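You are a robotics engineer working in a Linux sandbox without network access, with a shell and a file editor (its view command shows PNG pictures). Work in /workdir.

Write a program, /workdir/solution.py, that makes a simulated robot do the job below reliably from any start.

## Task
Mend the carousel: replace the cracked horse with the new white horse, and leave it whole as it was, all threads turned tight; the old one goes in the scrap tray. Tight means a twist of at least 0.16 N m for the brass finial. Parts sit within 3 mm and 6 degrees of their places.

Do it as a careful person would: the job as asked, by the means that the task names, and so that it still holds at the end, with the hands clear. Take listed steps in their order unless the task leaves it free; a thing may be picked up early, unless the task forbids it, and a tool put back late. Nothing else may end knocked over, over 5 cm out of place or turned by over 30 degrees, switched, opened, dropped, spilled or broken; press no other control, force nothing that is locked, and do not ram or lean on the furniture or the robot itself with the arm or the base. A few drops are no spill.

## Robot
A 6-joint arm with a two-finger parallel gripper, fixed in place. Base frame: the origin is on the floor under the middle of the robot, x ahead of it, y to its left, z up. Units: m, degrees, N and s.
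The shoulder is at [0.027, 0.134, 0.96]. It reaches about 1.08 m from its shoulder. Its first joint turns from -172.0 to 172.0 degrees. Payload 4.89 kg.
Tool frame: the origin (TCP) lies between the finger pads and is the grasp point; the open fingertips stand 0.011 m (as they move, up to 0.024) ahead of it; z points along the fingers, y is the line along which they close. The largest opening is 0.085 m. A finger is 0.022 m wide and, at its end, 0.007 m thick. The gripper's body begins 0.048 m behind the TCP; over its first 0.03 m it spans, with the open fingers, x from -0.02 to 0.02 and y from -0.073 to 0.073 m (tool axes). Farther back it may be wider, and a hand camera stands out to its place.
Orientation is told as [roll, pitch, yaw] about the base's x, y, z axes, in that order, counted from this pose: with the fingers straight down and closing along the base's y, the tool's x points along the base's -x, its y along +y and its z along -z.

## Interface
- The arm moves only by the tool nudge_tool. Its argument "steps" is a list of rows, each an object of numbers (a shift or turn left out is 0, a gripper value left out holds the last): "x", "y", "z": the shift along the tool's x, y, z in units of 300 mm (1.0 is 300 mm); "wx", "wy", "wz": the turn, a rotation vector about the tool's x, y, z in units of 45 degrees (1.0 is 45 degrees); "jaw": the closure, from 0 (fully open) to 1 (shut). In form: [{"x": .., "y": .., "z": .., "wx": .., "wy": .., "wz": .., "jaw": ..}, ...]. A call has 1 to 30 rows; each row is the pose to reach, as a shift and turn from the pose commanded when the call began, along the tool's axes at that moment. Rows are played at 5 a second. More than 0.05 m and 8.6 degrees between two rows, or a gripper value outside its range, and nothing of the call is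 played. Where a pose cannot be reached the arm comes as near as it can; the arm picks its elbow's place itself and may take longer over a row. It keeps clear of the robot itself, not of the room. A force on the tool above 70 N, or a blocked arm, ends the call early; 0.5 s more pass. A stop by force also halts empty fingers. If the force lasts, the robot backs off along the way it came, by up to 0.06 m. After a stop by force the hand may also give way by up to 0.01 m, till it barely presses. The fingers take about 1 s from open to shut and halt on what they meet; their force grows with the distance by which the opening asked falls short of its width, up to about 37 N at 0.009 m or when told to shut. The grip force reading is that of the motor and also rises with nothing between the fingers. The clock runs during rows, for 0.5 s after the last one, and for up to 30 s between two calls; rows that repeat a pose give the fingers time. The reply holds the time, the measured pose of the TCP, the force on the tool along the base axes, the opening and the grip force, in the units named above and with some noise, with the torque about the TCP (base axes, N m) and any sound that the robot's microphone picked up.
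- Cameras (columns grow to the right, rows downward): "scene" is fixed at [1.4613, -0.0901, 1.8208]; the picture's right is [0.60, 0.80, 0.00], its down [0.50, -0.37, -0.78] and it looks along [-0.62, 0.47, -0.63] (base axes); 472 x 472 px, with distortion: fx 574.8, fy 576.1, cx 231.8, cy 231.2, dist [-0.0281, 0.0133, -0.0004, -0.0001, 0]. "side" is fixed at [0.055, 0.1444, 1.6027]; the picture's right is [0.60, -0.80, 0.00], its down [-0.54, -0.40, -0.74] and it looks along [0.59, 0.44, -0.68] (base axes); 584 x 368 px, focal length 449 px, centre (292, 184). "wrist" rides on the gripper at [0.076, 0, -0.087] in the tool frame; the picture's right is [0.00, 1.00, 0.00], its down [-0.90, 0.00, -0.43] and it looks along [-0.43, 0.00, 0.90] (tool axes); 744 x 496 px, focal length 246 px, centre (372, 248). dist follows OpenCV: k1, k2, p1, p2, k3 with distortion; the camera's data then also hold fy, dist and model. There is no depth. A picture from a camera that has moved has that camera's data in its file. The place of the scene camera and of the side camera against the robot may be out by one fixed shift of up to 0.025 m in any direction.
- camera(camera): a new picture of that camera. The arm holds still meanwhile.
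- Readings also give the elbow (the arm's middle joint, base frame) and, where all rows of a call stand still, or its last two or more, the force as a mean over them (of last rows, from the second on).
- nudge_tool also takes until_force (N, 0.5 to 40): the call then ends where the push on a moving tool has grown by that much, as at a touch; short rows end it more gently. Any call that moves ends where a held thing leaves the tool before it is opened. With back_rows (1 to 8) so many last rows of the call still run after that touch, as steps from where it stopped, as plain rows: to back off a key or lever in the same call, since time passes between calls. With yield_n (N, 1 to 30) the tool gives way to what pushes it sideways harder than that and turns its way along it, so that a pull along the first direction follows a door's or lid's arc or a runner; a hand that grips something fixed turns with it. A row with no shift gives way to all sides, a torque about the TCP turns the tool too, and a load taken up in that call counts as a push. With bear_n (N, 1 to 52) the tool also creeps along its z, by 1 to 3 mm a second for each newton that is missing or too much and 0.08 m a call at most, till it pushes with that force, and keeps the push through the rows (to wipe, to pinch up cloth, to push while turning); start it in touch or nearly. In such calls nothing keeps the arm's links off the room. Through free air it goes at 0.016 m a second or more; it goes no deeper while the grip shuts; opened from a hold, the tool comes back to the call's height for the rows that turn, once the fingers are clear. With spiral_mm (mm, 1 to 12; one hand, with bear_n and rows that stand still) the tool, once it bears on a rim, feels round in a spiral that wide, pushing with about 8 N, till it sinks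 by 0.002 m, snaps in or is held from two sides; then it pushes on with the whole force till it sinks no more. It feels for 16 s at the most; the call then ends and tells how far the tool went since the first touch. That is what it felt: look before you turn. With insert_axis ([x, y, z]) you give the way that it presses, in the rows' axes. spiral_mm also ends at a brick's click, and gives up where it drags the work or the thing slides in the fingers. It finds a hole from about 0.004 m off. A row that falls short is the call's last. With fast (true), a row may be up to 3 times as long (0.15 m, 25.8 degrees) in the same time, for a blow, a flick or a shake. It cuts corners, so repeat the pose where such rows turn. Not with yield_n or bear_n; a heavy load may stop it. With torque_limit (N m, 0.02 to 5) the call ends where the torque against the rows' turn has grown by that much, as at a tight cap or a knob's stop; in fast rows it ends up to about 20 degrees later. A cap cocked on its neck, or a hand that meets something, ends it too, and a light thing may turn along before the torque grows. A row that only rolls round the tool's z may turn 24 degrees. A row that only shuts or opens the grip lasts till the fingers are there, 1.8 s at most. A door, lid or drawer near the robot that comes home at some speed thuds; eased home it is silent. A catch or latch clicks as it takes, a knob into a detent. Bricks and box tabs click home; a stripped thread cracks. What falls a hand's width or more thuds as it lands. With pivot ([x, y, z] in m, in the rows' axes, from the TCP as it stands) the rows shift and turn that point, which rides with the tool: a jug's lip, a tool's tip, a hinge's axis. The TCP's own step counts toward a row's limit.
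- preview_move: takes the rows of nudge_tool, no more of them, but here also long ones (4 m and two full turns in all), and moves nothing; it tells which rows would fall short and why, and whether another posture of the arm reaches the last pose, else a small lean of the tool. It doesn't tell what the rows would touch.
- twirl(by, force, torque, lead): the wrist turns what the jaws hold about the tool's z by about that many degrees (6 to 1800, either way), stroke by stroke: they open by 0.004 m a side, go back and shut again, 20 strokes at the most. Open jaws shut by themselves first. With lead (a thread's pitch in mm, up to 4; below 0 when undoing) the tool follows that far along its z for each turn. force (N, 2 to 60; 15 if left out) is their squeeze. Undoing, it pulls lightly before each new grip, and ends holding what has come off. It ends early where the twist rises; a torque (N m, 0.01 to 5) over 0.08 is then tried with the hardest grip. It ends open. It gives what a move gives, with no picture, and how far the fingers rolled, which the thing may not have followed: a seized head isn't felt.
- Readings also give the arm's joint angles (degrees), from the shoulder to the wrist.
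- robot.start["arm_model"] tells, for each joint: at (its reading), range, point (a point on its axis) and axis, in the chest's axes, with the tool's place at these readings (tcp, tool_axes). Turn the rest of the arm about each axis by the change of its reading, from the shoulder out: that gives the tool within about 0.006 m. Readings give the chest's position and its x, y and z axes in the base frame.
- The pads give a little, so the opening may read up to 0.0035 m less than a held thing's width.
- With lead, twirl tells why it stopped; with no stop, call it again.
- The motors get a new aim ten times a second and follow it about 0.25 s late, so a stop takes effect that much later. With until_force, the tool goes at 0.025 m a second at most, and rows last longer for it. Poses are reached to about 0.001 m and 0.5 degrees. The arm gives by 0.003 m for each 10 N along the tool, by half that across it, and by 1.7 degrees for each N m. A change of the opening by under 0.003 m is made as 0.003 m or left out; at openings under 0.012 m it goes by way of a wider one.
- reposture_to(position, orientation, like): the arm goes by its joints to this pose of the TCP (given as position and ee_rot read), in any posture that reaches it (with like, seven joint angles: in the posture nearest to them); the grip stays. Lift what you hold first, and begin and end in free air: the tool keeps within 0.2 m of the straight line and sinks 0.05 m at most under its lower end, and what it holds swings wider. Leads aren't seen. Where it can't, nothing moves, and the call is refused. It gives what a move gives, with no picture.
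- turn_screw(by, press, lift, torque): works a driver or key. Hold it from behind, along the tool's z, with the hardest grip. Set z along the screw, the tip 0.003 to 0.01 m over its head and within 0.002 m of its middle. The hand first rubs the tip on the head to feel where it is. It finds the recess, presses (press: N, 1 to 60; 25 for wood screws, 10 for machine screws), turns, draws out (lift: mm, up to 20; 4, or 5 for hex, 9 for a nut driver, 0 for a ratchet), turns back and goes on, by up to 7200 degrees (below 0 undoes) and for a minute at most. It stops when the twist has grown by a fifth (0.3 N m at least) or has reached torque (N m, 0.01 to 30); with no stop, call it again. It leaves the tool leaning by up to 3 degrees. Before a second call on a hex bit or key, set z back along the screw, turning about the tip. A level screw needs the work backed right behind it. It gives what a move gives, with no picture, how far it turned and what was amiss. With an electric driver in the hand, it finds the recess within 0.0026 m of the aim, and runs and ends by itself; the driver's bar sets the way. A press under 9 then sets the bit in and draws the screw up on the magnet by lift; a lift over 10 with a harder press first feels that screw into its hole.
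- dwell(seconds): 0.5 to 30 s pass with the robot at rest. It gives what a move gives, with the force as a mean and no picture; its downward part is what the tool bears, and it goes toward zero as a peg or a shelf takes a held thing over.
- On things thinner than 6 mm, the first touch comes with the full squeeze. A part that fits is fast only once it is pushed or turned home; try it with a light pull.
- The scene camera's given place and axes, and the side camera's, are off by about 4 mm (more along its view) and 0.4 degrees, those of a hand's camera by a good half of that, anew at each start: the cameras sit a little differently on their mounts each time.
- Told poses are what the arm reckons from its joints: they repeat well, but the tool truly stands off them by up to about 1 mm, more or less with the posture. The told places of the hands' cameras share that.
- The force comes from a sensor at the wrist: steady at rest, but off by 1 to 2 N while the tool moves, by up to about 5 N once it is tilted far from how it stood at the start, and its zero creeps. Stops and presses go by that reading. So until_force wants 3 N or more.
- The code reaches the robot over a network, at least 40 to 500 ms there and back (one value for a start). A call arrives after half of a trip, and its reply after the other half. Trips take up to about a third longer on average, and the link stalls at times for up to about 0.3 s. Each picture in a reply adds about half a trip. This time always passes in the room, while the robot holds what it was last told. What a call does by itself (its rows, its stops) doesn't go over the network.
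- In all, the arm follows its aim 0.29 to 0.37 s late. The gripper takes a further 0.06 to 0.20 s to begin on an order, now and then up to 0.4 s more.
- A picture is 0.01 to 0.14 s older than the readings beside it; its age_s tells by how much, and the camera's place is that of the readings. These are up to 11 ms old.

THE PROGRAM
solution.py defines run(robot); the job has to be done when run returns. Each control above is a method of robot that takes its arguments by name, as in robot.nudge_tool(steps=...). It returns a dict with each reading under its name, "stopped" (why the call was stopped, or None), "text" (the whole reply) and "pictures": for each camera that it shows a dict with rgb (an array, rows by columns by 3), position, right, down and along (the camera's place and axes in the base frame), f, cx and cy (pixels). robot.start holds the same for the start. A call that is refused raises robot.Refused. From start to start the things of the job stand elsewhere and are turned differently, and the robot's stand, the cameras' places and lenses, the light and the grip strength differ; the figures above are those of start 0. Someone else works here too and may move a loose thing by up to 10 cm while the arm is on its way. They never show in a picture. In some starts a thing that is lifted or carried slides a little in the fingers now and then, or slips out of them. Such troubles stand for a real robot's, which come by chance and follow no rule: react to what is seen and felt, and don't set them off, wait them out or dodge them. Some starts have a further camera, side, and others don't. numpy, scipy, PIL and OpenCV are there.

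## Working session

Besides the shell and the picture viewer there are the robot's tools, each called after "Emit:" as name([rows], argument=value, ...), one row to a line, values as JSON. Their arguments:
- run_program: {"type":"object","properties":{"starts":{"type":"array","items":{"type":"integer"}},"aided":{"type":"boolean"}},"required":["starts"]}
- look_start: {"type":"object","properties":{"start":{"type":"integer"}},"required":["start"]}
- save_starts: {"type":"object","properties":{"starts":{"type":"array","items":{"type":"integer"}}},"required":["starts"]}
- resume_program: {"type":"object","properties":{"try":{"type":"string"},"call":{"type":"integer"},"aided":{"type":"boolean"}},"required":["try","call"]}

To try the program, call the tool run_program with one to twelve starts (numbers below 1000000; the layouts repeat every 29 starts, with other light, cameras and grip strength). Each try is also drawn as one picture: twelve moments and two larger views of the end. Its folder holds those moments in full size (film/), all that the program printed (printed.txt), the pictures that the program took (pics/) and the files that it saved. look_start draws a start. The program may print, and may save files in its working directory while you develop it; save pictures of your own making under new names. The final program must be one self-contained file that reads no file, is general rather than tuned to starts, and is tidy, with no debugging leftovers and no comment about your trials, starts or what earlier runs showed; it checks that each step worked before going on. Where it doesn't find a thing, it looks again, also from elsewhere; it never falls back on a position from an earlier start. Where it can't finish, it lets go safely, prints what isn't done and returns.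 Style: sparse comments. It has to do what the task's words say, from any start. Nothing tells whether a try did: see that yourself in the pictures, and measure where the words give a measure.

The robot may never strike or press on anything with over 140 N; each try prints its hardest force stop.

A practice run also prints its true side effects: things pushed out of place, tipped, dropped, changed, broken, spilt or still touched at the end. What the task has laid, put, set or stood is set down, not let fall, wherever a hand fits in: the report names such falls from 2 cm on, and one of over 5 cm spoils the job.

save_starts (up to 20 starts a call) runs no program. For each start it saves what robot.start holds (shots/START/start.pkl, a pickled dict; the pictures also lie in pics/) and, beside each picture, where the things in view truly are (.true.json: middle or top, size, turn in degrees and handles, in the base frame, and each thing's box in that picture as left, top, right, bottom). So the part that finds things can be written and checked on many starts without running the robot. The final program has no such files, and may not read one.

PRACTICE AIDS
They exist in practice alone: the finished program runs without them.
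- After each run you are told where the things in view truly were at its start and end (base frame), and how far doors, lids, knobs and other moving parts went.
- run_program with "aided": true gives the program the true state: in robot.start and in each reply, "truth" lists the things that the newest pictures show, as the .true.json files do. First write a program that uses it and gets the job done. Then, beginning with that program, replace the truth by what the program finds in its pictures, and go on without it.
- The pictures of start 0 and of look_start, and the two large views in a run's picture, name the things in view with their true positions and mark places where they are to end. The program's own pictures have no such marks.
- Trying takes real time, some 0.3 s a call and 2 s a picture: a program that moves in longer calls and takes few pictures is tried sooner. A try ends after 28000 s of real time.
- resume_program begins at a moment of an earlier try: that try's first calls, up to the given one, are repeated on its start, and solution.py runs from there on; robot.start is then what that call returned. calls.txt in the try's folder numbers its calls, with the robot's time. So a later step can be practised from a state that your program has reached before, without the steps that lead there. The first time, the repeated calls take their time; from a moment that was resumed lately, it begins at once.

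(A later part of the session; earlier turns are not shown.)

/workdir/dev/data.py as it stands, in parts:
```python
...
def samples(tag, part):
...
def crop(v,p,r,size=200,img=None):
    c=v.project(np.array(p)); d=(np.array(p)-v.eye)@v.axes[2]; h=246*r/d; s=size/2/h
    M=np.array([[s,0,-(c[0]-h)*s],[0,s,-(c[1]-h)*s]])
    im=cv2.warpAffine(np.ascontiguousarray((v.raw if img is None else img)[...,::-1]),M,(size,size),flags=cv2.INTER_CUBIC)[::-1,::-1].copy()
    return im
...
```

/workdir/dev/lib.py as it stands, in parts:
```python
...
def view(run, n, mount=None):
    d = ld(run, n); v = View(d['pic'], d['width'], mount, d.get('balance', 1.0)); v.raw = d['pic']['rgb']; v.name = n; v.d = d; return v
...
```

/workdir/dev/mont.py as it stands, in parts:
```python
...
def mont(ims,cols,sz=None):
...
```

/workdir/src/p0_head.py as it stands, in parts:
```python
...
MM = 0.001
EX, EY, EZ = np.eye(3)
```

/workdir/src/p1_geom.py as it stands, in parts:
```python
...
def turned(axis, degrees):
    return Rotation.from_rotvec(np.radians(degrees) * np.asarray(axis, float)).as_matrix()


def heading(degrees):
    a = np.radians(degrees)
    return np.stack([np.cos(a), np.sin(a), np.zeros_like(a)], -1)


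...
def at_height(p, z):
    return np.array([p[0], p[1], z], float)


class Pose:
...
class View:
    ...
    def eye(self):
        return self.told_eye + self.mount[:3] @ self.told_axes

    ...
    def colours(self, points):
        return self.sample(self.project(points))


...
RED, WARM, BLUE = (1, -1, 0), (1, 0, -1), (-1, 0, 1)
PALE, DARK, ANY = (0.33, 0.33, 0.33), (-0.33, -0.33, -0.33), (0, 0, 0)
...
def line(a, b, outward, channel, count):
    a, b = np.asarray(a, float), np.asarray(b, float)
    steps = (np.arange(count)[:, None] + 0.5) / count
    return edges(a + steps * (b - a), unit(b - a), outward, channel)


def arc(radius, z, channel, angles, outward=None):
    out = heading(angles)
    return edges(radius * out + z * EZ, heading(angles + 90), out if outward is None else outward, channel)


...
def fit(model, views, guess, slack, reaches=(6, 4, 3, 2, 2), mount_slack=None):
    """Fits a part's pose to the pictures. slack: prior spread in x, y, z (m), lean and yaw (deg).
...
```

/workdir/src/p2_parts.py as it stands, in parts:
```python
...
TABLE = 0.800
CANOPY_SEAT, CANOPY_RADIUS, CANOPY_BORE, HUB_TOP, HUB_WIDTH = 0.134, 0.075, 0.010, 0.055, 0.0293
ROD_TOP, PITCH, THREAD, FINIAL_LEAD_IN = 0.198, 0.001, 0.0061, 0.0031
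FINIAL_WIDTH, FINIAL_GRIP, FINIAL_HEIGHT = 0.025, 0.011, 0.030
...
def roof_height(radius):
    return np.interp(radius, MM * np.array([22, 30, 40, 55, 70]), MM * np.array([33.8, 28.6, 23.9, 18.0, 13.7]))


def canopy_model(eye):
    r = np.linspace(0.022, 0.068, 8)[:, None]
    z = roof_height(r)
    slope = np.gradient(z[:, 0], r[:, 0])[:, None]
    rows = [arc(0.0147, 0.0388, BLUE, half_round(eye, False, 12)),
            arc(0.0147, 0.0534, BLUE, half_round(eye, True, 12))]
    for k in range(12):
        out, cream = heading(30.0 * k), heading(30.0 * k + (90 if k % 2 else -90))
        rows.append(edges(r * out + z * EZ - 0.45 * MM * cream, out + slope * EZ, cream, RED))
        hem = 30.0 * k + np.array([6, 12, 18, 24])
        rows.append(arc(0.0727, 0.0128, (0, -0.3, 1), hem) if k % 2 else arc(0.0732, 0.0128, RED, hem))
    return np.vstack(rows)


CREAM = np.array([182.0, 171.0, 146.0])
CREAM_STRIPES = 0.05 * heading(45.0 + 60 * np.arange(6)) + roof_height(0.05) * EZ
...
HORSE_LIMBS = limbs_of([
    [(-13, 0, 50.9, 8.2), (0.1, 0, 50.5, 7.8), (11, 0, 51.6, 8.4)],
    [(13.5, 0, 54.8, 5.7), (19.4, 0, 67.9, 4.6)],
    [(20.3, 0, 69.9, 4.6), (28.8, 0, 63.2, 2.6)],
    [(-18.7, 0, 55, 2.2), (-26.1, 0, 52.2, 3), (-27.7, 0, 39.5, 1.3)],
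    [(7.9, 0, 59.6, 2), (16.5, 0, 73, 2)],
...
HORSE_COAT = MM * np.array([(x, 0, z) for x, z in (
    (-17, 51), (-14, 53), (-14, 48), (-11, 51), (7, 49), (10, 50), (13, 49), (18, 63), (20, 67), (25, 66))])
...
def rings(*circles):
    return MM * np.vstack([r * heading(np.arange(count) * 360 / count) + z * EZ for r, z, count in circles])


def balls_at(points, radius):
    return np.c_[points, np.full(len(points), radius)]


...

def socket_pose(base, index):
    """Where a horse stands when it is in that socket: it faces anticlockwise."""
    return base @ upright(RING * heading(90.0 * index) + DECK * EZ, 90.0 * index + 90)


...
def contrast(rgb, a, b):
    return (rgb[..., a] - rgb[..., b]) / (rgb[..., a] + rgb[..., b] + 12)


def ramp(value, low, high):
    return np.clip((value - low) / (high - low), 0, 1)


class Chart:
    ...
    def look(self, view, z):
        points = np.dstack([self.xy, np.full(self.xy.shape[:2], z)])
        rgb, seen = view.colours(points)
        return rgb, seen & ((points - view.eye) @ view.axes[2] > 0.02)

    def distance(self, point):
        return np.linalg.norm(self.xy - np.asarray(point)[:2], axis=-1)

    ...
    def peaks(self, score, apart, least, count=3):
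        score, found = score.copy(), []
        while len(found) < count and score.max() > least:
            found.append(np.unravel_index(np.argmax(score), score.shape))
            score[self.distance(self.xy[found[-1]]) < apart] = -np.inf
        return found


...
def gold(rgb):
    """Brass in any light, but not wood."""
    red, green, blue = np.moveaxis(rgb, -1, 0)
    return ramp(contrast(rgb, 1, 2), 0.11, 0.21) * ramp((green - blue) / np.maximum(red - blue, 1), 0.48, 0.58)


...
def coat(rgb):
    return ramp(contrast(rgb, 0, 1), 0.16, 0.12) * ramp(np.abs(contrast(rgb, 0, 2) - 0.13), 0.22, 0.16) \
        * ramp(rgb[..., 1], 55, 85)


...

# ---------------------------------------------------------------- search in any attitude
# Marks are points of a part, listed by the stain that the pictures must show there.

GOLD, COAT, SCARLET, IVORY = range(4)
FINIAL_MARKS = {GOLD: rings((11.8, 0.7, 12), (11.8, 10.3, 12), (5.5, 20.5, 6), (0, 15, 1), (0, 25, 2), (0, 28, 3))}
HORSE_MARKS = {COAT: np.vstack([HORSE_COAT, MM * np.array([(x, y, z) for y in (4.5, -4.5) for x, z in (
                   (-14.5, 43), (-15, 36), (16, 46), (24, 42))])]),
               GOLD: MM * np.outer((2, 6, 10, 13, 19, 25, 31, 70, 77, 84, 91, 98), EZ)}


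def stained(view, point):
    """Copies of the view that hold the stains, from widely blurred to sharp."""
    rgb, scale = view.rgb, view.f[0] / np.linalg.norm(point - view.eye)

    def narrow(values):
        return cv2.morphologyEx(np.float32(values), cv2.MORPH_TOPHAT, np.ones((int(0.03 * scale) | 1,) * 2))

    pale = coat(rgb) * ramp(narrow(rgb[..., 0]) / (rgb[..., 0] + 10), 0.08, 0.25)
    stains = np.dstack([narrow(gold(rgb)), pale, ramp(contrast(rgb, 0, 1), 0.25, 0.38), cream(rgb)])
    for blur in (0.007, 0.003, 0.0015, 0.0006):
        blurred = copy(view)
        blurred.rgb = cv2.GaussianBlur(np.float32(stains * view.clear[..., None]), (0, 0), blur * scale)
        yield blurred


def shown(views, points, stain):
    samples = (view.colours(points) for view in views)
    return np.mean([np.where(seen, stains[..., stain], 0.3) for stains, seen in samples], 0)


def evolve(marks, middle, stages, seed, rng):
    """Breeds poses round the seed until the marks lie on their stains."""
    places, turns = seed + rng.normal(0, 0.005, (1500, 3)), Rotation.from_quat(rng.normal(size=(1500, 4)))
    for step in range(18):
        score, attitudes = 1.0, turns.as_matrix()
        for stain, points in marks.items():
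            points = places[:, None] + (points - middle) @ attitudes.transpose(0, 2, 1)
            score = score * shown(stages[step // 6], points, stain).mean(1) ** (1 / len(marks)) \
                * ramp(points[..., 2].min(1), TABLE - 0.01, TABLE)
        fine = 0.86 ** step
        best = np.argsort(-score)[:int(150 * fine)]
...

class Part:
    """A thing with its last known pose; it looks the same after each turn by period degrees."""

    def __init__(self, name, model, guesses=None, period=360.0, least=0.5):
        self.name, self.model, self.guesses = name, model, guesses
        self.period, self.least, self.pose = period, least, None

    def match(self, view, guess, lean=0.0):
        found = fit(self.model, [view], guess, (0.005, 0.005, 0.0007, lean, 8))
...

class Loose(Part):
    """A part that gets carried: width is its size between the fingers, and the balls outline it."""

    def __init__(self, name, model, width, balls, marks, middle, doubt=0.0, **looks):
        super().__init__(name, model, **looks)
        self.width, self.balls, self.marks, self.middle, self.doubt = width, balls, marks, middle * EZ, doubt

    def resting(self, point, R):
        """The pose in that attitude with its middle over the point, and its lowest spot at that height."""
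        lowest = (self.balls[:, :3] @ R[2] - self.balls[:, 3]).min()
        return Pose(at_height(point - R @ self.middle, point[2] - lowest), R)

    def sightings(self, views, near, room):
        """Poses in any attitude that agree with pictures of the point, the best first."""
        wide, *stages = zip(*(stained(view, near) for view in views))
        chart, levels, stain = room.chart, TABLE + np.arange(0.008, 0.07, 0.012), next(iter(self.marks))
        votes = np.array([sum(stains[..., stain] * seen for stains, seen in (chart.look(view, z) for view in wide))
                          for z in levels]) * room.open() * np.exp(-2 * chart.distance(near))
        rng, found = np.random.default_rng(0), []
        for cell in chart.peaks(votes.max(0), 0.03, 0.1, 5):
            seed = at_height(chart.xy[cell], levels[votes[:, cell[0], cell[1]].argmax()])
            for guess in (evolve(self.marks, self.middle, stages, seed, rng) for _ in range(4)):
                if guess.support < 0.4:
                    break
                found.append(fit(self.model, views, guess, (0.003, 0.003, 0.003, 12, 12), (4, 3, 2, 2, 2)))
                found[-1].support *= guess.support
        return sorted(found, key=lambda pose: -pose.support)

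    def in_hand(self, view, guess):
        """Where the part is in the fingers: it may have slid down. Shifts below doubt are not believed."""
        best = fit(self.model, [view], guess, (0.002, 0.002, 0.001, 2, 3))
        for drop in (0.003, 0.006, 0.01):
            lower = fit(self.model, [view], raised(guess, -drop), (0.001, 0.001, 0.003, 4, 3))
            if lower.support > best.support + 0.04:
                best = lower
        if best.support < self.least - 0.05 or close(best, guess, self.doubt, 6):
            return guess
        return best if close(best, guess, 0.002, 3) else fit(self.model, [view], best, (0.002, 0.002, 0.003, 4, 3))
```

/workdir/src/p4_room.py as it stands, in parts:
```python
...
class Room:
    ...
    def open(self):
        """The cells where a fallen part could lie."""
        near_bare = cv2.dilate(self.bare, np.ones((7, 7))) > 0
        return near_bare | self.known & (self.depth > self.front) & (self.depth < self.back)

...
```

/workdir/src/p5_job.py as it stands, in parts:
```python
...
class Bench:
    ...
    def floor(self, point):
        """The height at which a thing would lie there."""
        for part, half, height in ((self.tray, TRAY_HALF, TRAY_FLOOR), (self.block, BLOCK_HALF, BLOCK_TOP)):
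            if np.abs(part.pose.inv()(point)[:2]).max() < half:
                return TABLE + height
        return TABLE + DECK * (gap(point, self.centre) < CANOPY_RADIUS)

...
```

```bash
cd /workdir && sed -n 190,260p runs/019_start22/printed.txt | cut -c1-210
```

```text
SPOT tray v28 [405.4 563.7 800. ] yaw -0.1 lean 0.0 sup 0.77  TRUE [0.405, 0.565, 0.804] yaw 0.0 tilt None z None
SPOT block v28 [808.5 532.3 800. ] yaw 18.3 lean 0.0 sup 1.00 
  #146 245.5 close_canopy.take_canopy.sight.travel.go [0.4805, 0.736, 0.8994] [-0.1, -15.0, 60.2] F[-0.4, 0.5, -0.2] T0.00 w0.0448 g0 q6 -9  
LOOK v29 #147 245.5 close_canopy.take_canopy.sight.look [0.4805, 0.736, 0.8994] [-0.1, -15.0, 60.2]
SPOT canopy v29 [488.7 749.1 800.1] yaw 4.0 lean 0.0 sup 0.90  TRUE [0.488, 0.749, 0.827] yaw -26.0 tilt 0 z [0.8, 0.855]
  #148 246.9 close_canopy.take_canopy.grip.settle.go [0.4827, 0.7392, 0.8844] [-0.2, -15.0, 60.2] F[0.1, 0.5, 0.0] T0.01 w0.0448 g0 q6 -9  
  #149 248.6 close_canopy.take_canopy.grip.touch [0.4854, 0.7439, 0.8654] [-0.2, -15.0, 60.2] F[-0.6, 0.7, 0.1] T-0.01 w0.0448 g0 q6 -9  
  #150 249.8 close_canopy.take_canopy.grip.jaws [0.4857, 0.7438, 0.8655] [0.2, -15.0, 60.1] F[-0.41, 0.61, 0.44] T-0.01 w0.0301 g32 q6 -9  
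  #151 251.3 close_canopy.take_canopy.go [0.4855, 0.7437, 0.8858] [0.2, -14.9, 60.1] F[0.5, 0.6, -1.9] T0.01 w0.0301 g32 q6 -9  
LOOK v30 #152 251.3 close_canopy.look [0.4855, 0.7437, 0.8858] [0.2, -14.9, 60.1]
HAND canopy [488.7 749.1 820.2] yaw 4.2 lean 0.2 sup 0.78 moved [ 0.2  0.2 -0.2]  TRUE [0.489, 0.749, 0.848] yaw -26.0 tilt 0 z [0.82, 0.875]
  #153 254.7 close_canopy.carry.go [0.5696, 0.6663, 1.0706] [0.3, -15.0, 52.5] F[0.1, 0.1, -0.1] T0.02 w0.0000 g25 q6 -10 stopped in row 12: the held thing left the tool ['heard: thud']
Could not put the canopy back: stopped in row 12: the held thing left the tool; the commanded pose is now the measured one.
  #154 257.2 recover.feel [0.5696, 0.6664, 1.0706] [0.3, -14.9, 52.5] F[-0.05, 0.42, -0.22] T0.01 w0.0000 g26 q6 -10  
LOOK v31 #155 257.2 recover.look [0.5696, 0.6664, 1.0706] [0.3, -14.9, 52.5]
  #156 258.6 recover.jaws [0.5696, 0.6663, 1.0706] [0.3, -14.9, 52.5] F[-0.04, 0.45, -0.26] T0.01 w0.0239 g0 q6 -10  
  #157 260.1 recover.go [0.5697, 0.6664, 1.0902] [0.3, -14.9, 52.5] F[-0.3, 0.6, -0.1] T-0.01 w0.0239 g0 q6 -10  
  #158 261.7 close_canopy.take_canopy.search.travel.go [0.5344, 0.5429, 1.1699] [-0.1, -0.2, 68.7] F[-0.8, -0.3, 0.5] T0.00 w0.0851 g0 q6 -31  
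LOOK v32 #159 261.7 close_canopy.take_canopy.search [0.5344, 0.5429, 1.1699] [-0.1, -0.2, 68.7]
SPOT canopy v32 NOT FOUND  TRUE [0.492, 0.774, 0.831] yaw 138.0 tilt 144 z [0.746, 0.915]
  #160 263.8 close_canopy.take_canopy.search.travel.go [0.3994, 0.6614, 1.17] [0.1, -0.1, 82.8] F[-0.2, -0.2, 0.0] T0.01 w0.0851 g0 q6 -30  
LOOK v33 #161 263.8 close_canopy.take_canopy.search [0.3994, 0.6614, 1.17] [0.1, -0.1, 82.8]
SPOT canopy v33 NOT FOUND  TRUE [0.492, 0.774, 0.831] yaw 138.0 tilt 144 z [0.746, 0.915]
  #162 267.0 close_canopy.take_canopy.search.travel.go [0.6568, 0.4089, 1.17] [0.3, -0.1, 54.4] F[-1.1, 0.1, 0.7] T0.02 w0.0851 g0 q6 -31  
LOOK v34 #163 267.0 close_canopy.take_canopy.search [0.6568, 0.4089, 1.17] [0.3, -0.1, 54.4]
SPOT canopy v34 NOT FOUND  TRUE [0.492, 0.774, 0.831] yaw 138.0 tilt 144 z [0.746, 0.915]
  #164 269.3 close_canopy.take_canopy.search.travel.go [0.4686, 0.4677, 1.2601] [-0.2, 0.1, 68.7] F[-0.6, -0.1, 0.0] T0.00 w0.0851 g0 q6 -32  
LOOK v35 #165 269.3 close_canopy.take_canopy.search [0.4686, 0.4677, 1.2601] [-0.2, 0.1, 68.7]
SPOT canopy v35 NOT FOUND  TRUE [0.492, 0.774, 0.831] yaw 138.0 tilt 144 z [0.746, 0.915]
Could not put the canopy back: the canopy is not found.
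  #166 272.1 recover.feel [0.4687, 0.4677, 1.2601] [-0.1, 0.1, 68.7] F[-0.53, 0.05, 0.03] T0.00 w0.0851 g0 q6 -32  
  #167 273.8 close_canopy.take_canopy.search.travel.go [0.535, 0.543, 1.1699] [-0.1, 0.1, 68.7] F[-0.9, 0.2, 0.6] T0.02 w0.0851 g0 q6 -30  
LOOK v36 #168 273.8 close_canopy.take_canopy.search [0.535, 0.543, 1.1699] [-0.1, 0.1, 68.7]
SPOT canopy v36 NOT FOUND  TRUE [0.492, 0.774, 0.831] yaw 138.0 tilt 144 z [0.746, 0.915]
  #169 275.9 close_canopy.take_canopy.search.travel.go [0.3985, 0.661, 1.1701] [0.1, 0.0, 82.9] F[-0.2, -0.2, 0.7] T0.01 w0.0851 g0 q6 -30  
LOOK v37 #170 275.9 close_canopy.take_canopy.search [0.3985, 0.661, 1.1701] [0.1, 0.0, 82.9]
SPOT canopy v37 NOT FOUND  TRUE [0.492, 0.774, 0.831] yaw 138.0 tilt 144 z [0.746, 0.915]
  #171 279.0 close_canopy.take_canopy.search.travel.go [0.6572, 0.4094, 1.1698] [0.2, -0.1, 54.7] F[-0.9, 0.3, 0.1] T0.00 w0.0851 g0 q6 -31  
LOOK v38 #172 279.0 close_canopy.take_canopy.search [0.6572, 0.4094, 1.1698] [0.2, -0.1, 54.7]
SPOT canopy v38 NOT FOUND  TRUE [0.492, 0.774, 0.831] yaw 138.0 tilt 144 z [0.746, 0.915]
  #173 281.3 close_canopy.take_canopy.search.travel.go [0.4689, 0.468, 1.26] [-0.2, 0.1, 68.8] F[-0.4, -0.2, 0.3] T0.01 w0.0851 g0 q6 -32  
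LOOK v39 #174 281.3 close_canopy.take_canopy.search [0.4689, 0.468, 1.26] [-0.2, 0.1, 68.8]
SPOT canopy v39 NOT FOUND  TRUE [0.492, 0.774, 0.831] yaw 138.0 tilt 144 z [0.746, 0.915]
Could not put the canopy back: the canopy is not found.
  #175 284.0 recover.feel [0.4692, 0.4679, 1.2598] [-0.1, 0.1, 68.8] F[-0.35, -0.13, 0.33] T0.02 w0.0851 g0 q6 -32  
  #176 285.8 close_canopy.take_canopy.search.travel.go [0.5351, 0.543, 1.1693] [-0.1, 0.1, 68.8] F[-0.6, 0.1, 0.2] T0.01 w0.0851 g0 q6 -31  
LOOK v40 #177 285.8 close_canopy.take_canopy.search [0.5351, 0.543, 1.1693] [-0.1, 0.1, 68.8]
SPOT canopy v40 NOT FOUND  TRUE [0.492, 0.774, 0.831] yaw 138.0 tilt 144 z [0.746, 0.915]
  #178 287.9 close_canopy.take_canopy.search.travel.go [0.399, 0.6618, 1.1704] [-0.1, 0.1, 82.7] F[-0.1, -0.5, 0.6] T0.02 w0.0851 g0 q6 -30  
LOOK v41 #179 287.9 close_canopy.take_canopy.search [0.399, 0.6618, 1.1704] [-0.1, 0.1, 82.7]
SPOT canopy v41 NOT FOUND  TRUE [0.492, 0.774, 0.831] yaw 138.0 tilt 144 z [0.746, 0.915]
  #180 291.0 close_canopy.take_canopy.search.travel.go [0.6576, 0.4099, 1.1693] [0.2, -0.2, 54.5] F[-0.4, -0.4, 0.1] T0.01 w0.0851 g0 q6 -31  
LOOK v42 #181 291.0 close_canopy.take_canopy.search [0.6576, 0.4099, 1.1693] [0.2, -0.2, 54.5]
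SPOT canopy v42 NOT FOUND  TRUE [0.492, 0.774, 0.831] yaw 138.0 tilt 144 z [0.746, 0.915]
  #182 293.3 close_canopy.take_canopy.search.travel.go [0.4687, 0.4675, 1.2599] [0.2, 0.0, 68.8] F[0.0, 0.0, 0.3] T0.00 w0.0851 g0 q6 -32  
LOOK v43 #183 293.3 close_canopy.take_canopy.search [0.4687, 0.4675, 1.2599] [0.2, 0.0, 68.8]
SPOT canopy v43 NOT FOUND  TRUE [0.492, 0.774, 0.831] yaw 138.0 tilt 144 z [0.746, 0.915]
Could not put the canopy back: the canopy is not found.
  #184 296.0 recover.feel [0.4692, 0.4671, 1.2601] [0.1, 0.0, 68.8] F[-0.3, -0.19, 0.4] T0.01 w0.0851 g0 q6 -33  
  #185 297.8 close_canopy.take_canopy.search.travel.go [0.535, 0.5433, 1.1702] [0.1, 0.0, 68.8] F[-0.5, -0.3, 0.8] T0.02 w0.0851 g0 q6 -31  
LOOK v44 #186 297.8 close_canopy.take_canopy.search [0.535, 0.5433, 1.1702] [0.1, 0.0, 68.8]
SPOT canopy v44 NOT FOUND  TRUE [0.492, 0.774, 0.831] yaw 138.0 tilt 144 z [0.746, 0.915]
  #187 299.9 close_canopy.take_canopy.search.travel.go [0.399, 0.6607, 1.1694] [-0.2, 0.2, 82.9] F[-0.1, -0.3, 0.4] T0.01 w0.0851 g0 q6 -30  
LOOK v45 #188 299.9 close_canopy.take_canopy.search [0.399, 0.6607, 1.1694] [-0.2, 0.2, 82.9]
SPOT canopy v45 NOT FOUND  TRUE [0.492, 0.774, 0.831] yaw 138.0 tilt 144 z [0.746, 0.915]
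  #189 303.0 close_canopy.take_canopy.search.travel.go [0.6574, 0.4093, 1.1695] [-0.1, -0.2, 54.5] F[-0.3, 0.1, 0.2] T0.01 w0.0851 g0 q6 -31  
LOOK v46 #190 303.0 close_canopy.take_canopy.search [0.6574, 0.4093, 1.1695] [-0.1, -0.2, 54.5]
SPOT canopy v46 NOT FOUND  TRUE [0.492, 0.774, 0.831] yaw 138.0 tilt 144 z [0.746, 0.915]
  #191 305.3 close_canopy.take_canopy.search.travel.go [0.4688, 0.468, 1.2605] [0.0, 0.2, 68.7] F[-0.4, 0.2, 0.1] T0.01 w0.0851 g0 q6 -32  
LOOK v47 #192 305.3 close_canopy.take_canopy.search [0.4688, 0.468, 1.2605] [0.0, 0.2, 68.7]
SPOT canopy v47 NOT FOUND  TRUE [0.492, 0.774, 0.831] yaw 138.0 tilt 144 z [0.746, 0.915]
```

View /workdir/runs/019_start22/film.png

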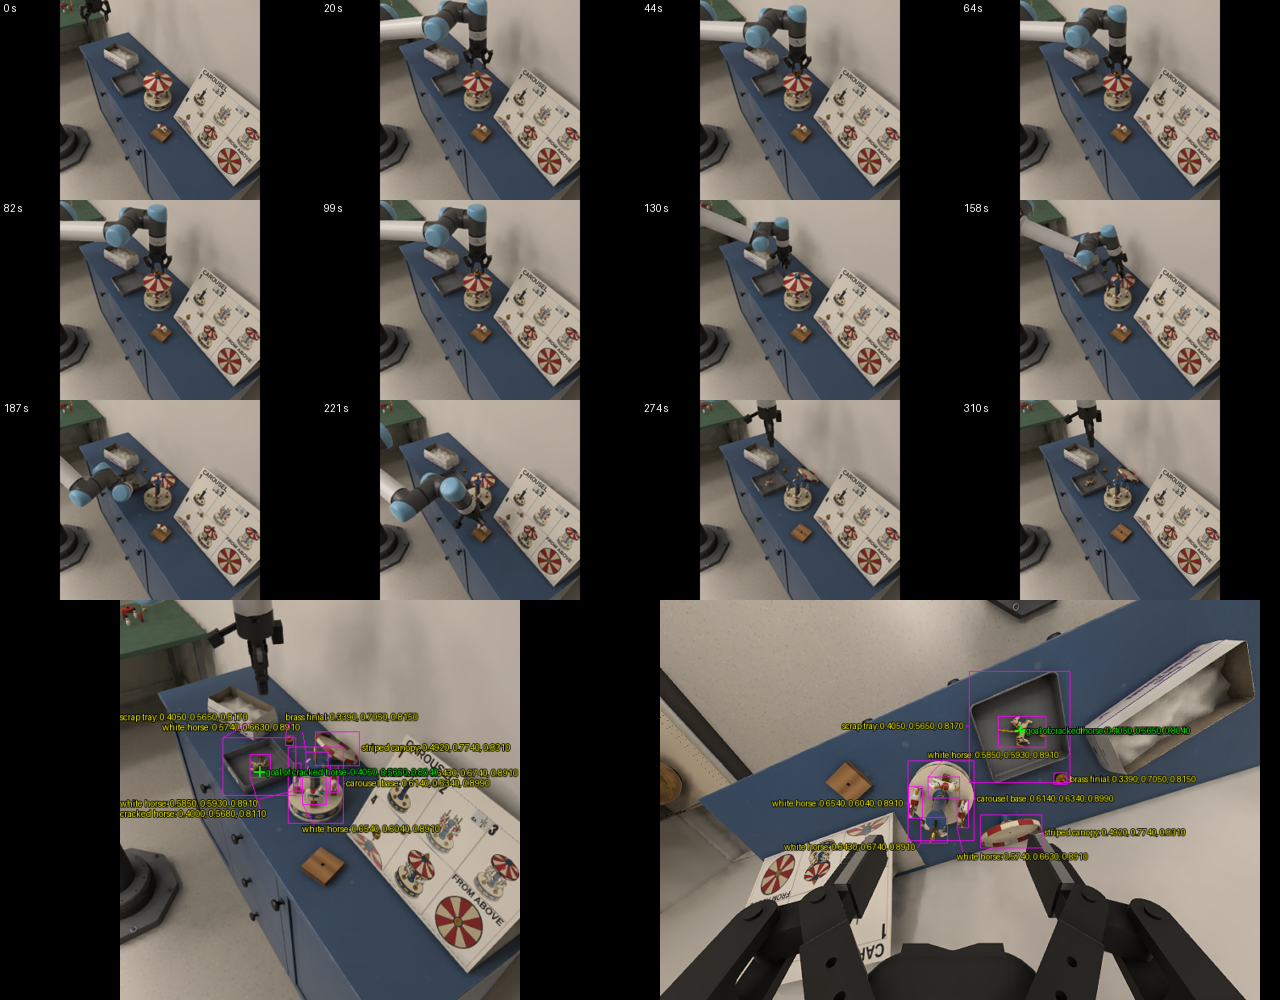

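```bash
cd /workdir && python3 - <<'E'
import pickle, numpy as np
np.set_printoptions(precision=4, suppress=True)
import glob
f=sorted(glob.glob('shots/*/start.pkl'))[0]
s=pickle.load(open(f,'rb'))
print(f, s.keys())
import pprint; pprint.pprint(s['arm_model'])
print(s['joint angles'], s['elbow'], s['position'])
E
sed -n 100,112p runs/019_start21/calls.txt | cut -c1-200; ls runs/019_start21/film
```

```text
shots/0/start.pkl dict_keys(['stopped', 'text', 'time', 'position', 'ee_rot', 'force', 'torque', 'width', 'grasp_force', 'joint angles', 'elbow', 'chest position', 'chest axes', 'pictures', 'arm_model'])
{'at': [13.97, -9.85, 0.0, 81.9, 72.21, 90.01, 13.93],
 'axis': [[0.0, 0.0, 1.0],
          [-0.2415, 0.9704, 0.0],
          [0.0, 0.0, 0.0],
          [-0.2415, 0.9704, 0.0],
          [0.2415, -0.9704, 0.0],
          [-0.9704, -0.2415, -0.0027],
          [0.0026, 0.0005, -1.0]],
 'point': [[0.06, 0.0, 0.0],
           [0.0267, 0.1339, 0.0],
           [0.0267, 0.1339, 0.0],
           [-0.0122, -0.0108, 0.4187],
           [0.3497, 0.0793, 0.5395],
           [0.319, 0.2025, 0.5395],
           [0.4163, 0.2267, 0.4398]],
 'range': [[-170.0, 170.0],
           [-95.0, 112.0],
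           [0.0, 0.0],
           [2.0, 164.0],
           [-66.0, 273.0],
           [-170.0, 170.0],
           [-175.0, 175.0]],
 'slides': [False, False, False, False, False, False, False],
 'tcp': [0.4167, 0.2268, 0.2977],
 'tool_axes': [[-1.0, -0.0007, -0.0026],
               [-0.0007, 1.0, 0.0005],
               [0.0026, 0.0005, -1.0]]}
[14.0, -9.8, 0.0, 81.9, 72.2, 90.0, 13.9] [-0.0119, -0.011, 1.3791] [0.4167, 0.2269, 1.2577]
100 173.8 s nudge_tool
101 175.4 s nudge_tool
102 177.1 s nudge_tool
103 177.1 s camera
104 178.8 s nudge_tool
105 182.5 s nudge_tool
106 182.6 s camera
107 187.4 s nudge_tool
108 187.5 s camera
109 188.7 s nudge_tool
110 190.4 s nudge_tool
111 191.5 s nudge_tool
112 192.8 s nudge_tool
00_0s.png
01_21s.png
02_45s.png
03_68s.png
04_93s.png
05_119s.png
06_147s.png
07_187s.png
08_233s.png
09_293s.png
10_364s.png
11_447s.png
```

View /workdir/runs/019_start21/film/07_187s.png

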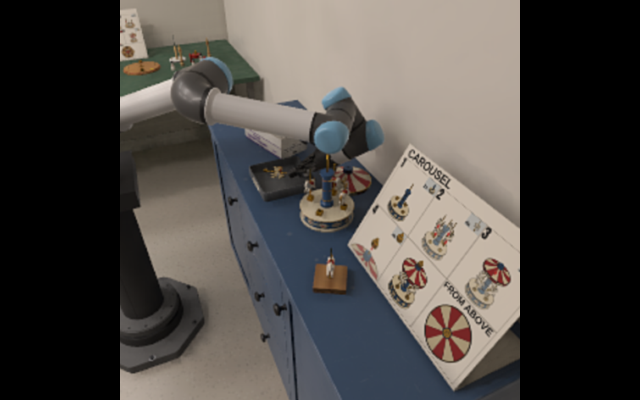

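```bash
cd /workdir && cat dev/collect.py | head -70; python3 - <<'E'
from dev.data import *
for s in samples('018','canopy'): print(s['run'], s['true']['centre'], s['true']['tilt'], s['true']['yaw'], s['true']['foot_top_z'], s['centre'], s['over'], s['near'])
E
python3 -m dev.data 018 canopy 0.11
```

```text
def _collect(job, part):
    arm = job.arm
    with suppress(Trouble): job.recover()
    if job.held: print('STILL HELD'); return False
    last = at_height(part.pose.p, TABLE)
    job.travel(next(job.overviews()), 0.045); job.look()
    def true():
        c = [t for t in _truth[0] or [] if t['name'] == _KEY[part.name]]
        if part is job.new: c = [t for t in c if t['tilt'] > 3 or gap(t['centre'], job.centre) > 0.06] 
        return c[0] if c else None
    t = true()
    for st in list(job.overviews())[1:]:
        if t: break
        job.travel(st); job.look(); t = true()
    print('RESULT', part.name, 'last', np.round(part.pose.p, 3), 'centre', np.round(job.centre, 3), 'tray', np.round(job.tray.pose.p, 3), t)
    if not t or t['centre'][2] < 0.79: return True
    p = np.array(t['centre']); far = 0.2 if part is job.canopy else 0.1
    obstacles = job.obstacles()
    for swing in (0, 70, -70):
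        for d, tilt in ((far, 10), (far, 28), (far, -10), (far + 0.05, 10), (far + 0.1, 10), (far + 0.14, 20)):
            st = backed(hand(p, outward(p) + swing, tilt), d)
            if ease(st, obstacles, 0.045) > 0.004:
                with suppress(Trouble):
                    job.travel(st, 0.045); job.look(); print('DATA', part.name, 'v%02d' % (_n[0] - 1))
                break
    return True
def run(robot):
    _rng.seed(str(robot.start['position']) + str(robot.start['pictures']['wrist']['rgb'][:4].sum()) + 'a')
    job = Job(robot)
    job.survey()
    _plan.update({'finial': [_rng.randint(1, 24)], 'canopy': [None, _rng.randint(4, 18)], 'cracked horse': [_rng.randint(2, 22)], 'new horse': [_rng.randint(2, 26)]})
    print('PLAN', _plan)
    for step, part in ((job.remove_finial, job.finial), (job.remove_canopy, job.canopy), (job.find_cracked, None), (job.scrap_old, job.old), (job.fit_new, job.new), (job.close_canopy, job.canopy)):
        for _ in range(3):
            try:
                step(); break
            except Trouble as e:
                print('TROUBLE', step.__name__, e)
                if 'left the tool' in str(e) and _collect(job, part) and step != job.remove_canopy: break
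                with suppress(Trouble): job.recover()
    print(' ' * 1500)
018_start2 [0.439, 0.671, 0.831] 145 50.0 [0.764, 0.899] [0.566 0.539 0.8  ] v25 ['v26', 'v27', 'v28']
018_start3 [0.551, 0.8, 0.831] 145 106.0 [0.76, 0.902] [0.535 0.653 0.8  ] v25 ['v26']
018_start5 [0.361, 0.759, 0.831] 145 72.0 [0.748, 0.914] [0.47  0.579 0.8  ] v31 ['v32', 'v33', 'v34']
018_start6 [0.393, 0.724, 0.827] 0 33.0 [0.8, 0.855] [0.56  0.667 0.8  ] v29 ['v30', 'v31', 'v32']
018_start7 [0.534, 0.762, 0.827] 0 12.0 [0.8, 0.855] [0.591 0.598 0.8  ] v30 ['v31', 'v32', 'v33']
018_start9 [0.431, 0.869, 0.827] 180 38.0 [0.8, 0.855] [0.523 0.71  0.8  ] v26 ['v27']
018_start10 [0.408, 0.851, 0.827] 0 27.0 [0.8, 0.855] [0.475 0.673 0.8  ] v27 ['v28']
018_start11 [0.379, 0.789, 0.827] 0 -7.0 [0.8, 0.855] [0.476 0.629 0.8  ] v29 ['v30', 'v31', 'v32']
018_start15 [0.349, 0.753, 0.827] 0 24.0 [0.8, 0.855] [0.424 0.555 0.8  ] v25 ['v26', 'v27', 'v28']
018_start17 [0.421, 0.764, 0.827] 0 -38.0 [0.8, 0.855] [0.463 0.596 0.8  ] v31 ['v32', 'v33', 'v34']
018_start18 [0.373, 0.729, 0.827] 0 16.0 [0.8, 0.855] [0.458 0.594 0.8  ] v30 ['v31', 'v32', 'v33']
018_start19 [0.498, 0.691, 0.827] 0 -15.0 [0.8, 0.855] [0.622 0.593 0.8  ] v31 ['v32', 'v33', 'v34']
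```

View /workdir/dev/m1.png

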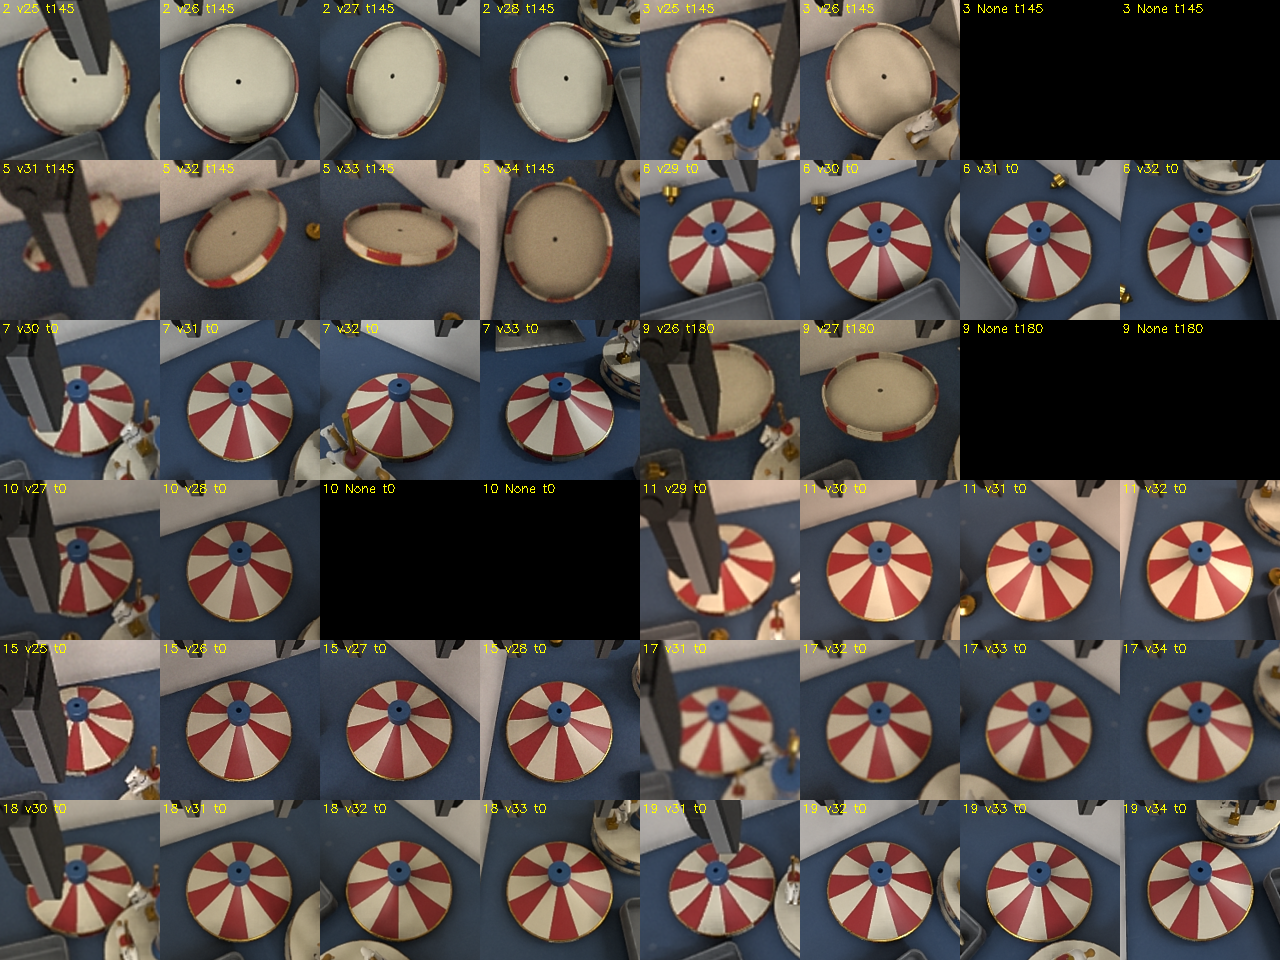

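```bash
cd /workdir && python3 - <<'E'
from dev.data import *
S={s['run']:s for s in samples('018','canopy')}
ims=[]
for r,n in (('018_start2','v26'),('018_start2','v27'),('018_start5','v33'),('018_start9','v27'),('018_start7','v33')):
    ims.append(crop(V(r,n),S[r]['true']['centre'],0.09,420))
ims.append(crop(V('019_start22','v32'),(0.492,0.774,0.831),0.09,420))
cv2.imwrite('dev/m1.png',mont(ims,3))
E
```

```text
(no output)
```

View /workdir/dev/m1.png

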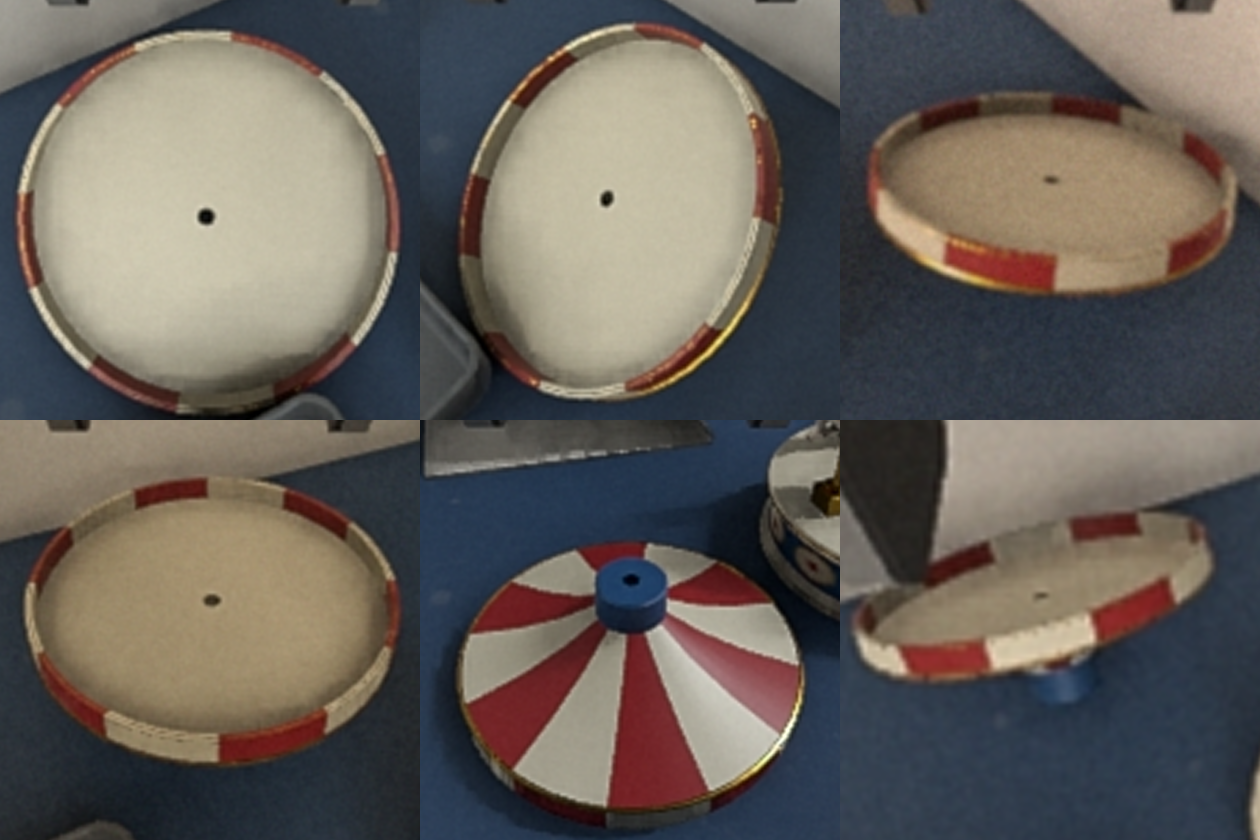

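```bash
cd /workdir && rm -rf dev/src_v3 && cp -r src dev/src_v3 && python3 - <<'E'
import re
p='src/p2_parts.py'; s=open(p).read()

s=s.replace('''def canopy_model(eye):
    r = np.linspace''','''def canopy_model(eye):
    if eye[2] < 0.01:
        return underside_model(eye)
    r = np.linspace''')
s=s.replace('''CREAM = np.array(''','''def underside_model(eye):
    angles = np.arange(5, 360, 10)
    faces_eye = heading(angles) @ eye > CANOPY_RADIUS
    rows = [arc(0.0748, 0.0, ANY, angles[~faces_eye]), arc(0.0752, 0.0125, ANY, angles[faces_eye]),
            arc(0.003, CANOPY_BORE, DARK, angles[::4])]
    for k in range(12):
        out, cream = heading(30.0 * k), heading(30.0 * k + (-90 if k % 2 else 90))
        rows.append(line(HEM * out + 0.001 * EZ, HEM * out + 0.009 * EZ, cream, RED, 2))
    return np.vstack(rows)


CREAM = np.array(''')
s=s.replace('''CANOPY_SEAT, CANOPY_RADIUS, CANOPY_BORE, HUB_TOP, HUB_WIDTH = 0.134, 0.075, 0.010, 0.055, 0.0293
''','''CANOPY_SEAT, CANOPY_RADIUS, CANOPY_BORE, HEM = 0.134, 0.075, 0.010, 0.0732
HUB_TOP, HUB_WIDTH = 0.055, 0.0293
''')
a=s.index('def balls_at'); b=s.index('def socket_pose')
s=s[:a]+'''def tagged(points, value):
    return np.c_[points, np.full(len(points), value)]


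# Balls (x, y, z, radius) that outline a part.
CANOPY_BALLS = tagged(rings((72, 3, 24), (72, 10.5, 24), (50, 15, 16), (27, 13, 8), (30, 25, 8), (0, 13, 1),
                            (11.7, 52, 8)), 0.003)
FINIAL_BALLS = tagged(rings((10.5, 2, 12), (10.5, 9, 12), (4, 21, 4), (0, 28, 1)), 0.002)
HORSE_BALLS = np.vstack([np.unique(HORSE_LIMBS.reshape(-1, 4), axis=0), (0, 0, 0.005, 0.005), (0, 0, 0.012, 0.006),
                         tagged(MM * np.outer((24, 36, 68, 78, 88, 99), EZ), 0.002)])


'''+s[b:]
a=s.index('# ---------------------------------------------------------------- search in any attitude'); b=s.index('class Part:')
s=s[:a]+'''# ---------------------------------------------------------------- search in any attitude
# Marks are points of a part, listed by the stain that the pictures must show there.
# Those tagged 1 show only from above, and those tagged -1 only from below.

def stripes(phase):
    angles = phase + 60.0 * np.arange(6)
    return np.vstack([tagged(r * heading(angles) + roof_height(r) * EZ, 1) for r in (0.03, 0.048, 0.064)]
                     + [tagged(HEM * heading(angles + aside) + 0.005 * EZ, -1) for aside in (21, 30, 39)])


GOLD, COAT, IVORY, SCARLET = range(4)
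FINIAL_MARKS = {GOLD: tagged(rings((11.8, 0.7, 12), (11.8, 10.3, 12), (5.5, 20.5, 6), (0, 15, 1), (0, 25, 2),
                                   (0, 28, 3)), 0)}
HORSE_MARKS = {COAT: tagged(np.vstack([HORSE_COAT, MM * np.array([(x, y, z) for y in (4.5, -4.5) for x, z in (
                   (-14.5, 43), (-15, 36), (16, 46), (24, 42))])]), 0),
               GOLD: tagged(MM * np.outer((2, 6, 10, 13, 19, 25, 31, 70, 77, 84, 91, 98), EZ), 0)}
CANOPY_MARKS = {IVORY: np.vstack([stripes(45), tagged(rings((52, 10, 12), (25, 10, 6)), -1)]), SCARLET: stripes(15)}


def stained(view, point, grain):
    """Copies of the view that hold the stains, from widely blurred to sharp."""
    rgb, scale = view.rgb, view.f[0] / np.linalg.norm(point - view.eye)

    def narrow(values):
        return cv2.morphologyEx(np.float32(values), cv2.MORPH_TOPHAT, np.ones((int(0.03 * scale) | 1,) * 2))

    pale = coat(rgb) * ramp(narrow(rgb[..., 0]) / (rgb[..., 0] + 10), 0.08, 0.25)
    stains = np.dstack([narrow(gold(rgb)), pale, cream(rgb), ramp(contrast(rgb, 0, 1), 0.2, 0.32)])
    for blur in (0.007 * grain, 0.003 * grain, 0.0015 * grain, 0.0006):
        blurred = copy(view)
        blurred.rgb = cv2.GaussianBlur(np.float32(stains * view.clear[..., None]), (0, 0), blur * scale)
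        yield blurred


def agreement(marks, views, places, attitudes):
    """For each of the poses, how well the marks lie on their stains."""
    score = 1.0
    for stain, rows in marks.items():
        points = places[:, None] + rows[:, :3] @ attitudes.transpose(0, 2, 1)
        shown = [np.where(seen, stains[..., stain], 0.3) for stains, seen in (view.colours(points) for view in views)]
        facing = [np.outer(((view.eye - places) * attitudes[..., 2]).sum(1), rows[:, 3]) >= 0 for view in views]
        score = score * np.average(shown, (0, 2), facing) ** (1 / len(marks))
    return score


def grounded(height):
    """How likely a part is to stay that high above the floor."""
    return ramp(height, -0.008, -0.002) * (0.7 + 0.3 * ramp(height, 0.005, 0.002))


'''+s[b:]
a=s.index('class Loose(Part):'); b=s.index('    def in_hand')
s=s[:a]+'''class Loose(Part):
    """A part that gets carried. Each kind has its width between the fingers, balls, marks and middle,
    the footprint that it needs when set down, and the holds by which it can be picked up after a fall.
    """
    grain, doubt, askews, fallen = 1, 0.0, (0, 25, -25), False

    def resting(self, point, R):
        """The pose in that attitude with its middle over the point, and its lowest spot at that height."""
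        lowest = (self.balls[:, :3] @ R[2] - self.balls[:, 3]).min()
        return Pose(at_height(point - R @ self.middle, point[2] - lowest), R)

    def tipped(self, lean):
        """Its present attitude, tipped up or down to that lean and turned towards x."""
        return turned(EY, lean - self.pose.lean) @ turned(EZ, -self.pose.course) @ self.pose.R

    def heights(self, places, attitudes, floor):
        points = places[:, None] + self.balls[:, :3] @ attitudes.transpose(0, 2, 1)
        return (points[..., 2] - self.balls[:, 3] - floor(points)).min(1)

    def evolve(self, stages, seed, floor, rng):
        """Breeds poses round the seed until the marks lie on their stains; half of them rest on the floor."""
        middles = seed + rng.normal(0, 0.005 * self.grain, (1500, 3))
        turns = Rotation.from_quat(rng.normal(size=(1500, 4)))
        for step in range(18):
            attitudes, fine = turns.as_matrix(), 0.86 ** step
            heights = self.heights(middles - attitudes @ self.middle, attitudes, floor)
            middles[1::2, 2] -= heights[1::2]
            heights[1::2] = 0
            places = middles - attitudes @ self.middle
            score = agreement(self.marks, stages[step // 6], places, attitudes) * grounded(heights)
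            best = np.argsort(-score)[:int(150 * fine)]
            parents, noise = np.repeat(np.resize(best, 300), 2), rng.normal(0, fine, (600, 6))
            noise[:2 * len(best)] = 0
            middles = middles[parents] + 0.004 * self.grain * noise[:, :3]
            turns = Rotation.from_rotvec(0.3 * noise[:, 3:]) * turns[parents]
        return Pose(places[best[0]], attitudes[best[0]]), score.max()

    def sightings(self, views, near, room, floor):
        """Poses in any attitude that agree with pictures of the point, the best first."""
        wide, *stages = zip(*(stained(view, near, self.grain) for view in views))
        chart, stain = room.chart, next(iter(self.marks))
        levels = TABLE + self.grain * np.arange(0.008, 0.07, 0.012)
        votes = np.array([sum(stains[..., stain] * seen for stains, seen in (chart.look(view, z) for view in wide))
                          for z in levels]) * room.open() * np.exp(-2 * chart.distance(near))
        rng, found = np.random.default_rng(0), []
        for cell in chart.peaks(votes.max(0), 0.02 + 0.01 * self.grain, 0.1, 5):
            seed = at_height(chart.xy[cell], levels[votes[:, cell[0], cell[1]].argmax()])
            for guess, score in (self.evolve(stages, seed, floor, rng) for _ in range(4)):
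                if score < 0.35:
                    break
                pose = fit(self.model, views, guess, (0.003, 0.003, 0.003, 12, 12), (4, 3, 2, 2, 2))
                pose.support *= score * grounded(self.heights(pose.p[None], pose.R[None], floor)[0])
                found.append(pose)
        return sorted(found, key=lambda pose: -pose.support)

'''+s[b:]
open(p,'w').write(s)
E
cat dev/find.py; grep -n "stripes" src/*.py
```

```text
from dev.data import *
import time
if __name__=='__main__':
  for part in sys.argv[1:]:
    for s in samples('018',part):
        vs=[V(s['run'],n) for n in s['near']]; t=np.array(s['true']['centre']); 
        room=Room([V(s['run'],'v%02d'%k) for k in range(2,5)],s['centre']); room.explain(s['centre'],0.13); room.explain(s['tray'],0.15)
        for b in tru(V(s['run'],'v00'),'wooden block'): room.explain(b['centre'],0.1)
        t0=time.time()
        for v in vs:
            v.hide(np.vstack([disc(s['centre'],0.06,0.145),disc(s['centre'],0.06,0.041)]))
            if part=='finial': v.hide(np.vstack([disc(s['centre'],0.077,0.133),disc(s['centre'],0.077,0.15),disc(s['centre'],0.02,0.2)]))
        P=Loose('f',finial_model,0,None,FINIAL_MARKS,0.0055) if part=='finial' else Loose('h',horse_model,0,None,HORSE_MARKS,0.06)
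        res=P.sightings(vs,at_height(t,TABLE+0.01)+[0.01,0.01,0],room)
        c=0.015*EZ if part=='finial' else 0.0505*EZ
        far=[p for p in res if gap(p(c),t)>0.03]
        print(s['run'],len(vs),'true tilt',s['true']['tilt'],'%.1fs'%(time.time()-t0),' | '.join('%.2f d%s lean %.0f'%(p.support,np.round((p(c)-t)*1000).astype(int),p.lean) for p in res[:3]+far[:1]))
src/p2_parts.py:267:        stripes = stripe_map(chart, view, z)
src/p2_parts.py:268:        found += [(abs(stripes[cell]), at_height(chart.xy[cell], z), np.angle(stripes[cell], deg=True) / 6 - 15)
src/p2_parts.py:269:                  for cell in chart.peaks(np.abs(stripes), 0.05, 0.12, 2)]
src/p2_parts.py:311:def stripes(phase):
src/p2_parts.py:323:CANOPY_MARKS = {IVORY: np.vstack([stripes(45), tagged(rings((52, 10, 12), (25, 10, 6)), -1)]), SCARLET: stripes(15)}
```

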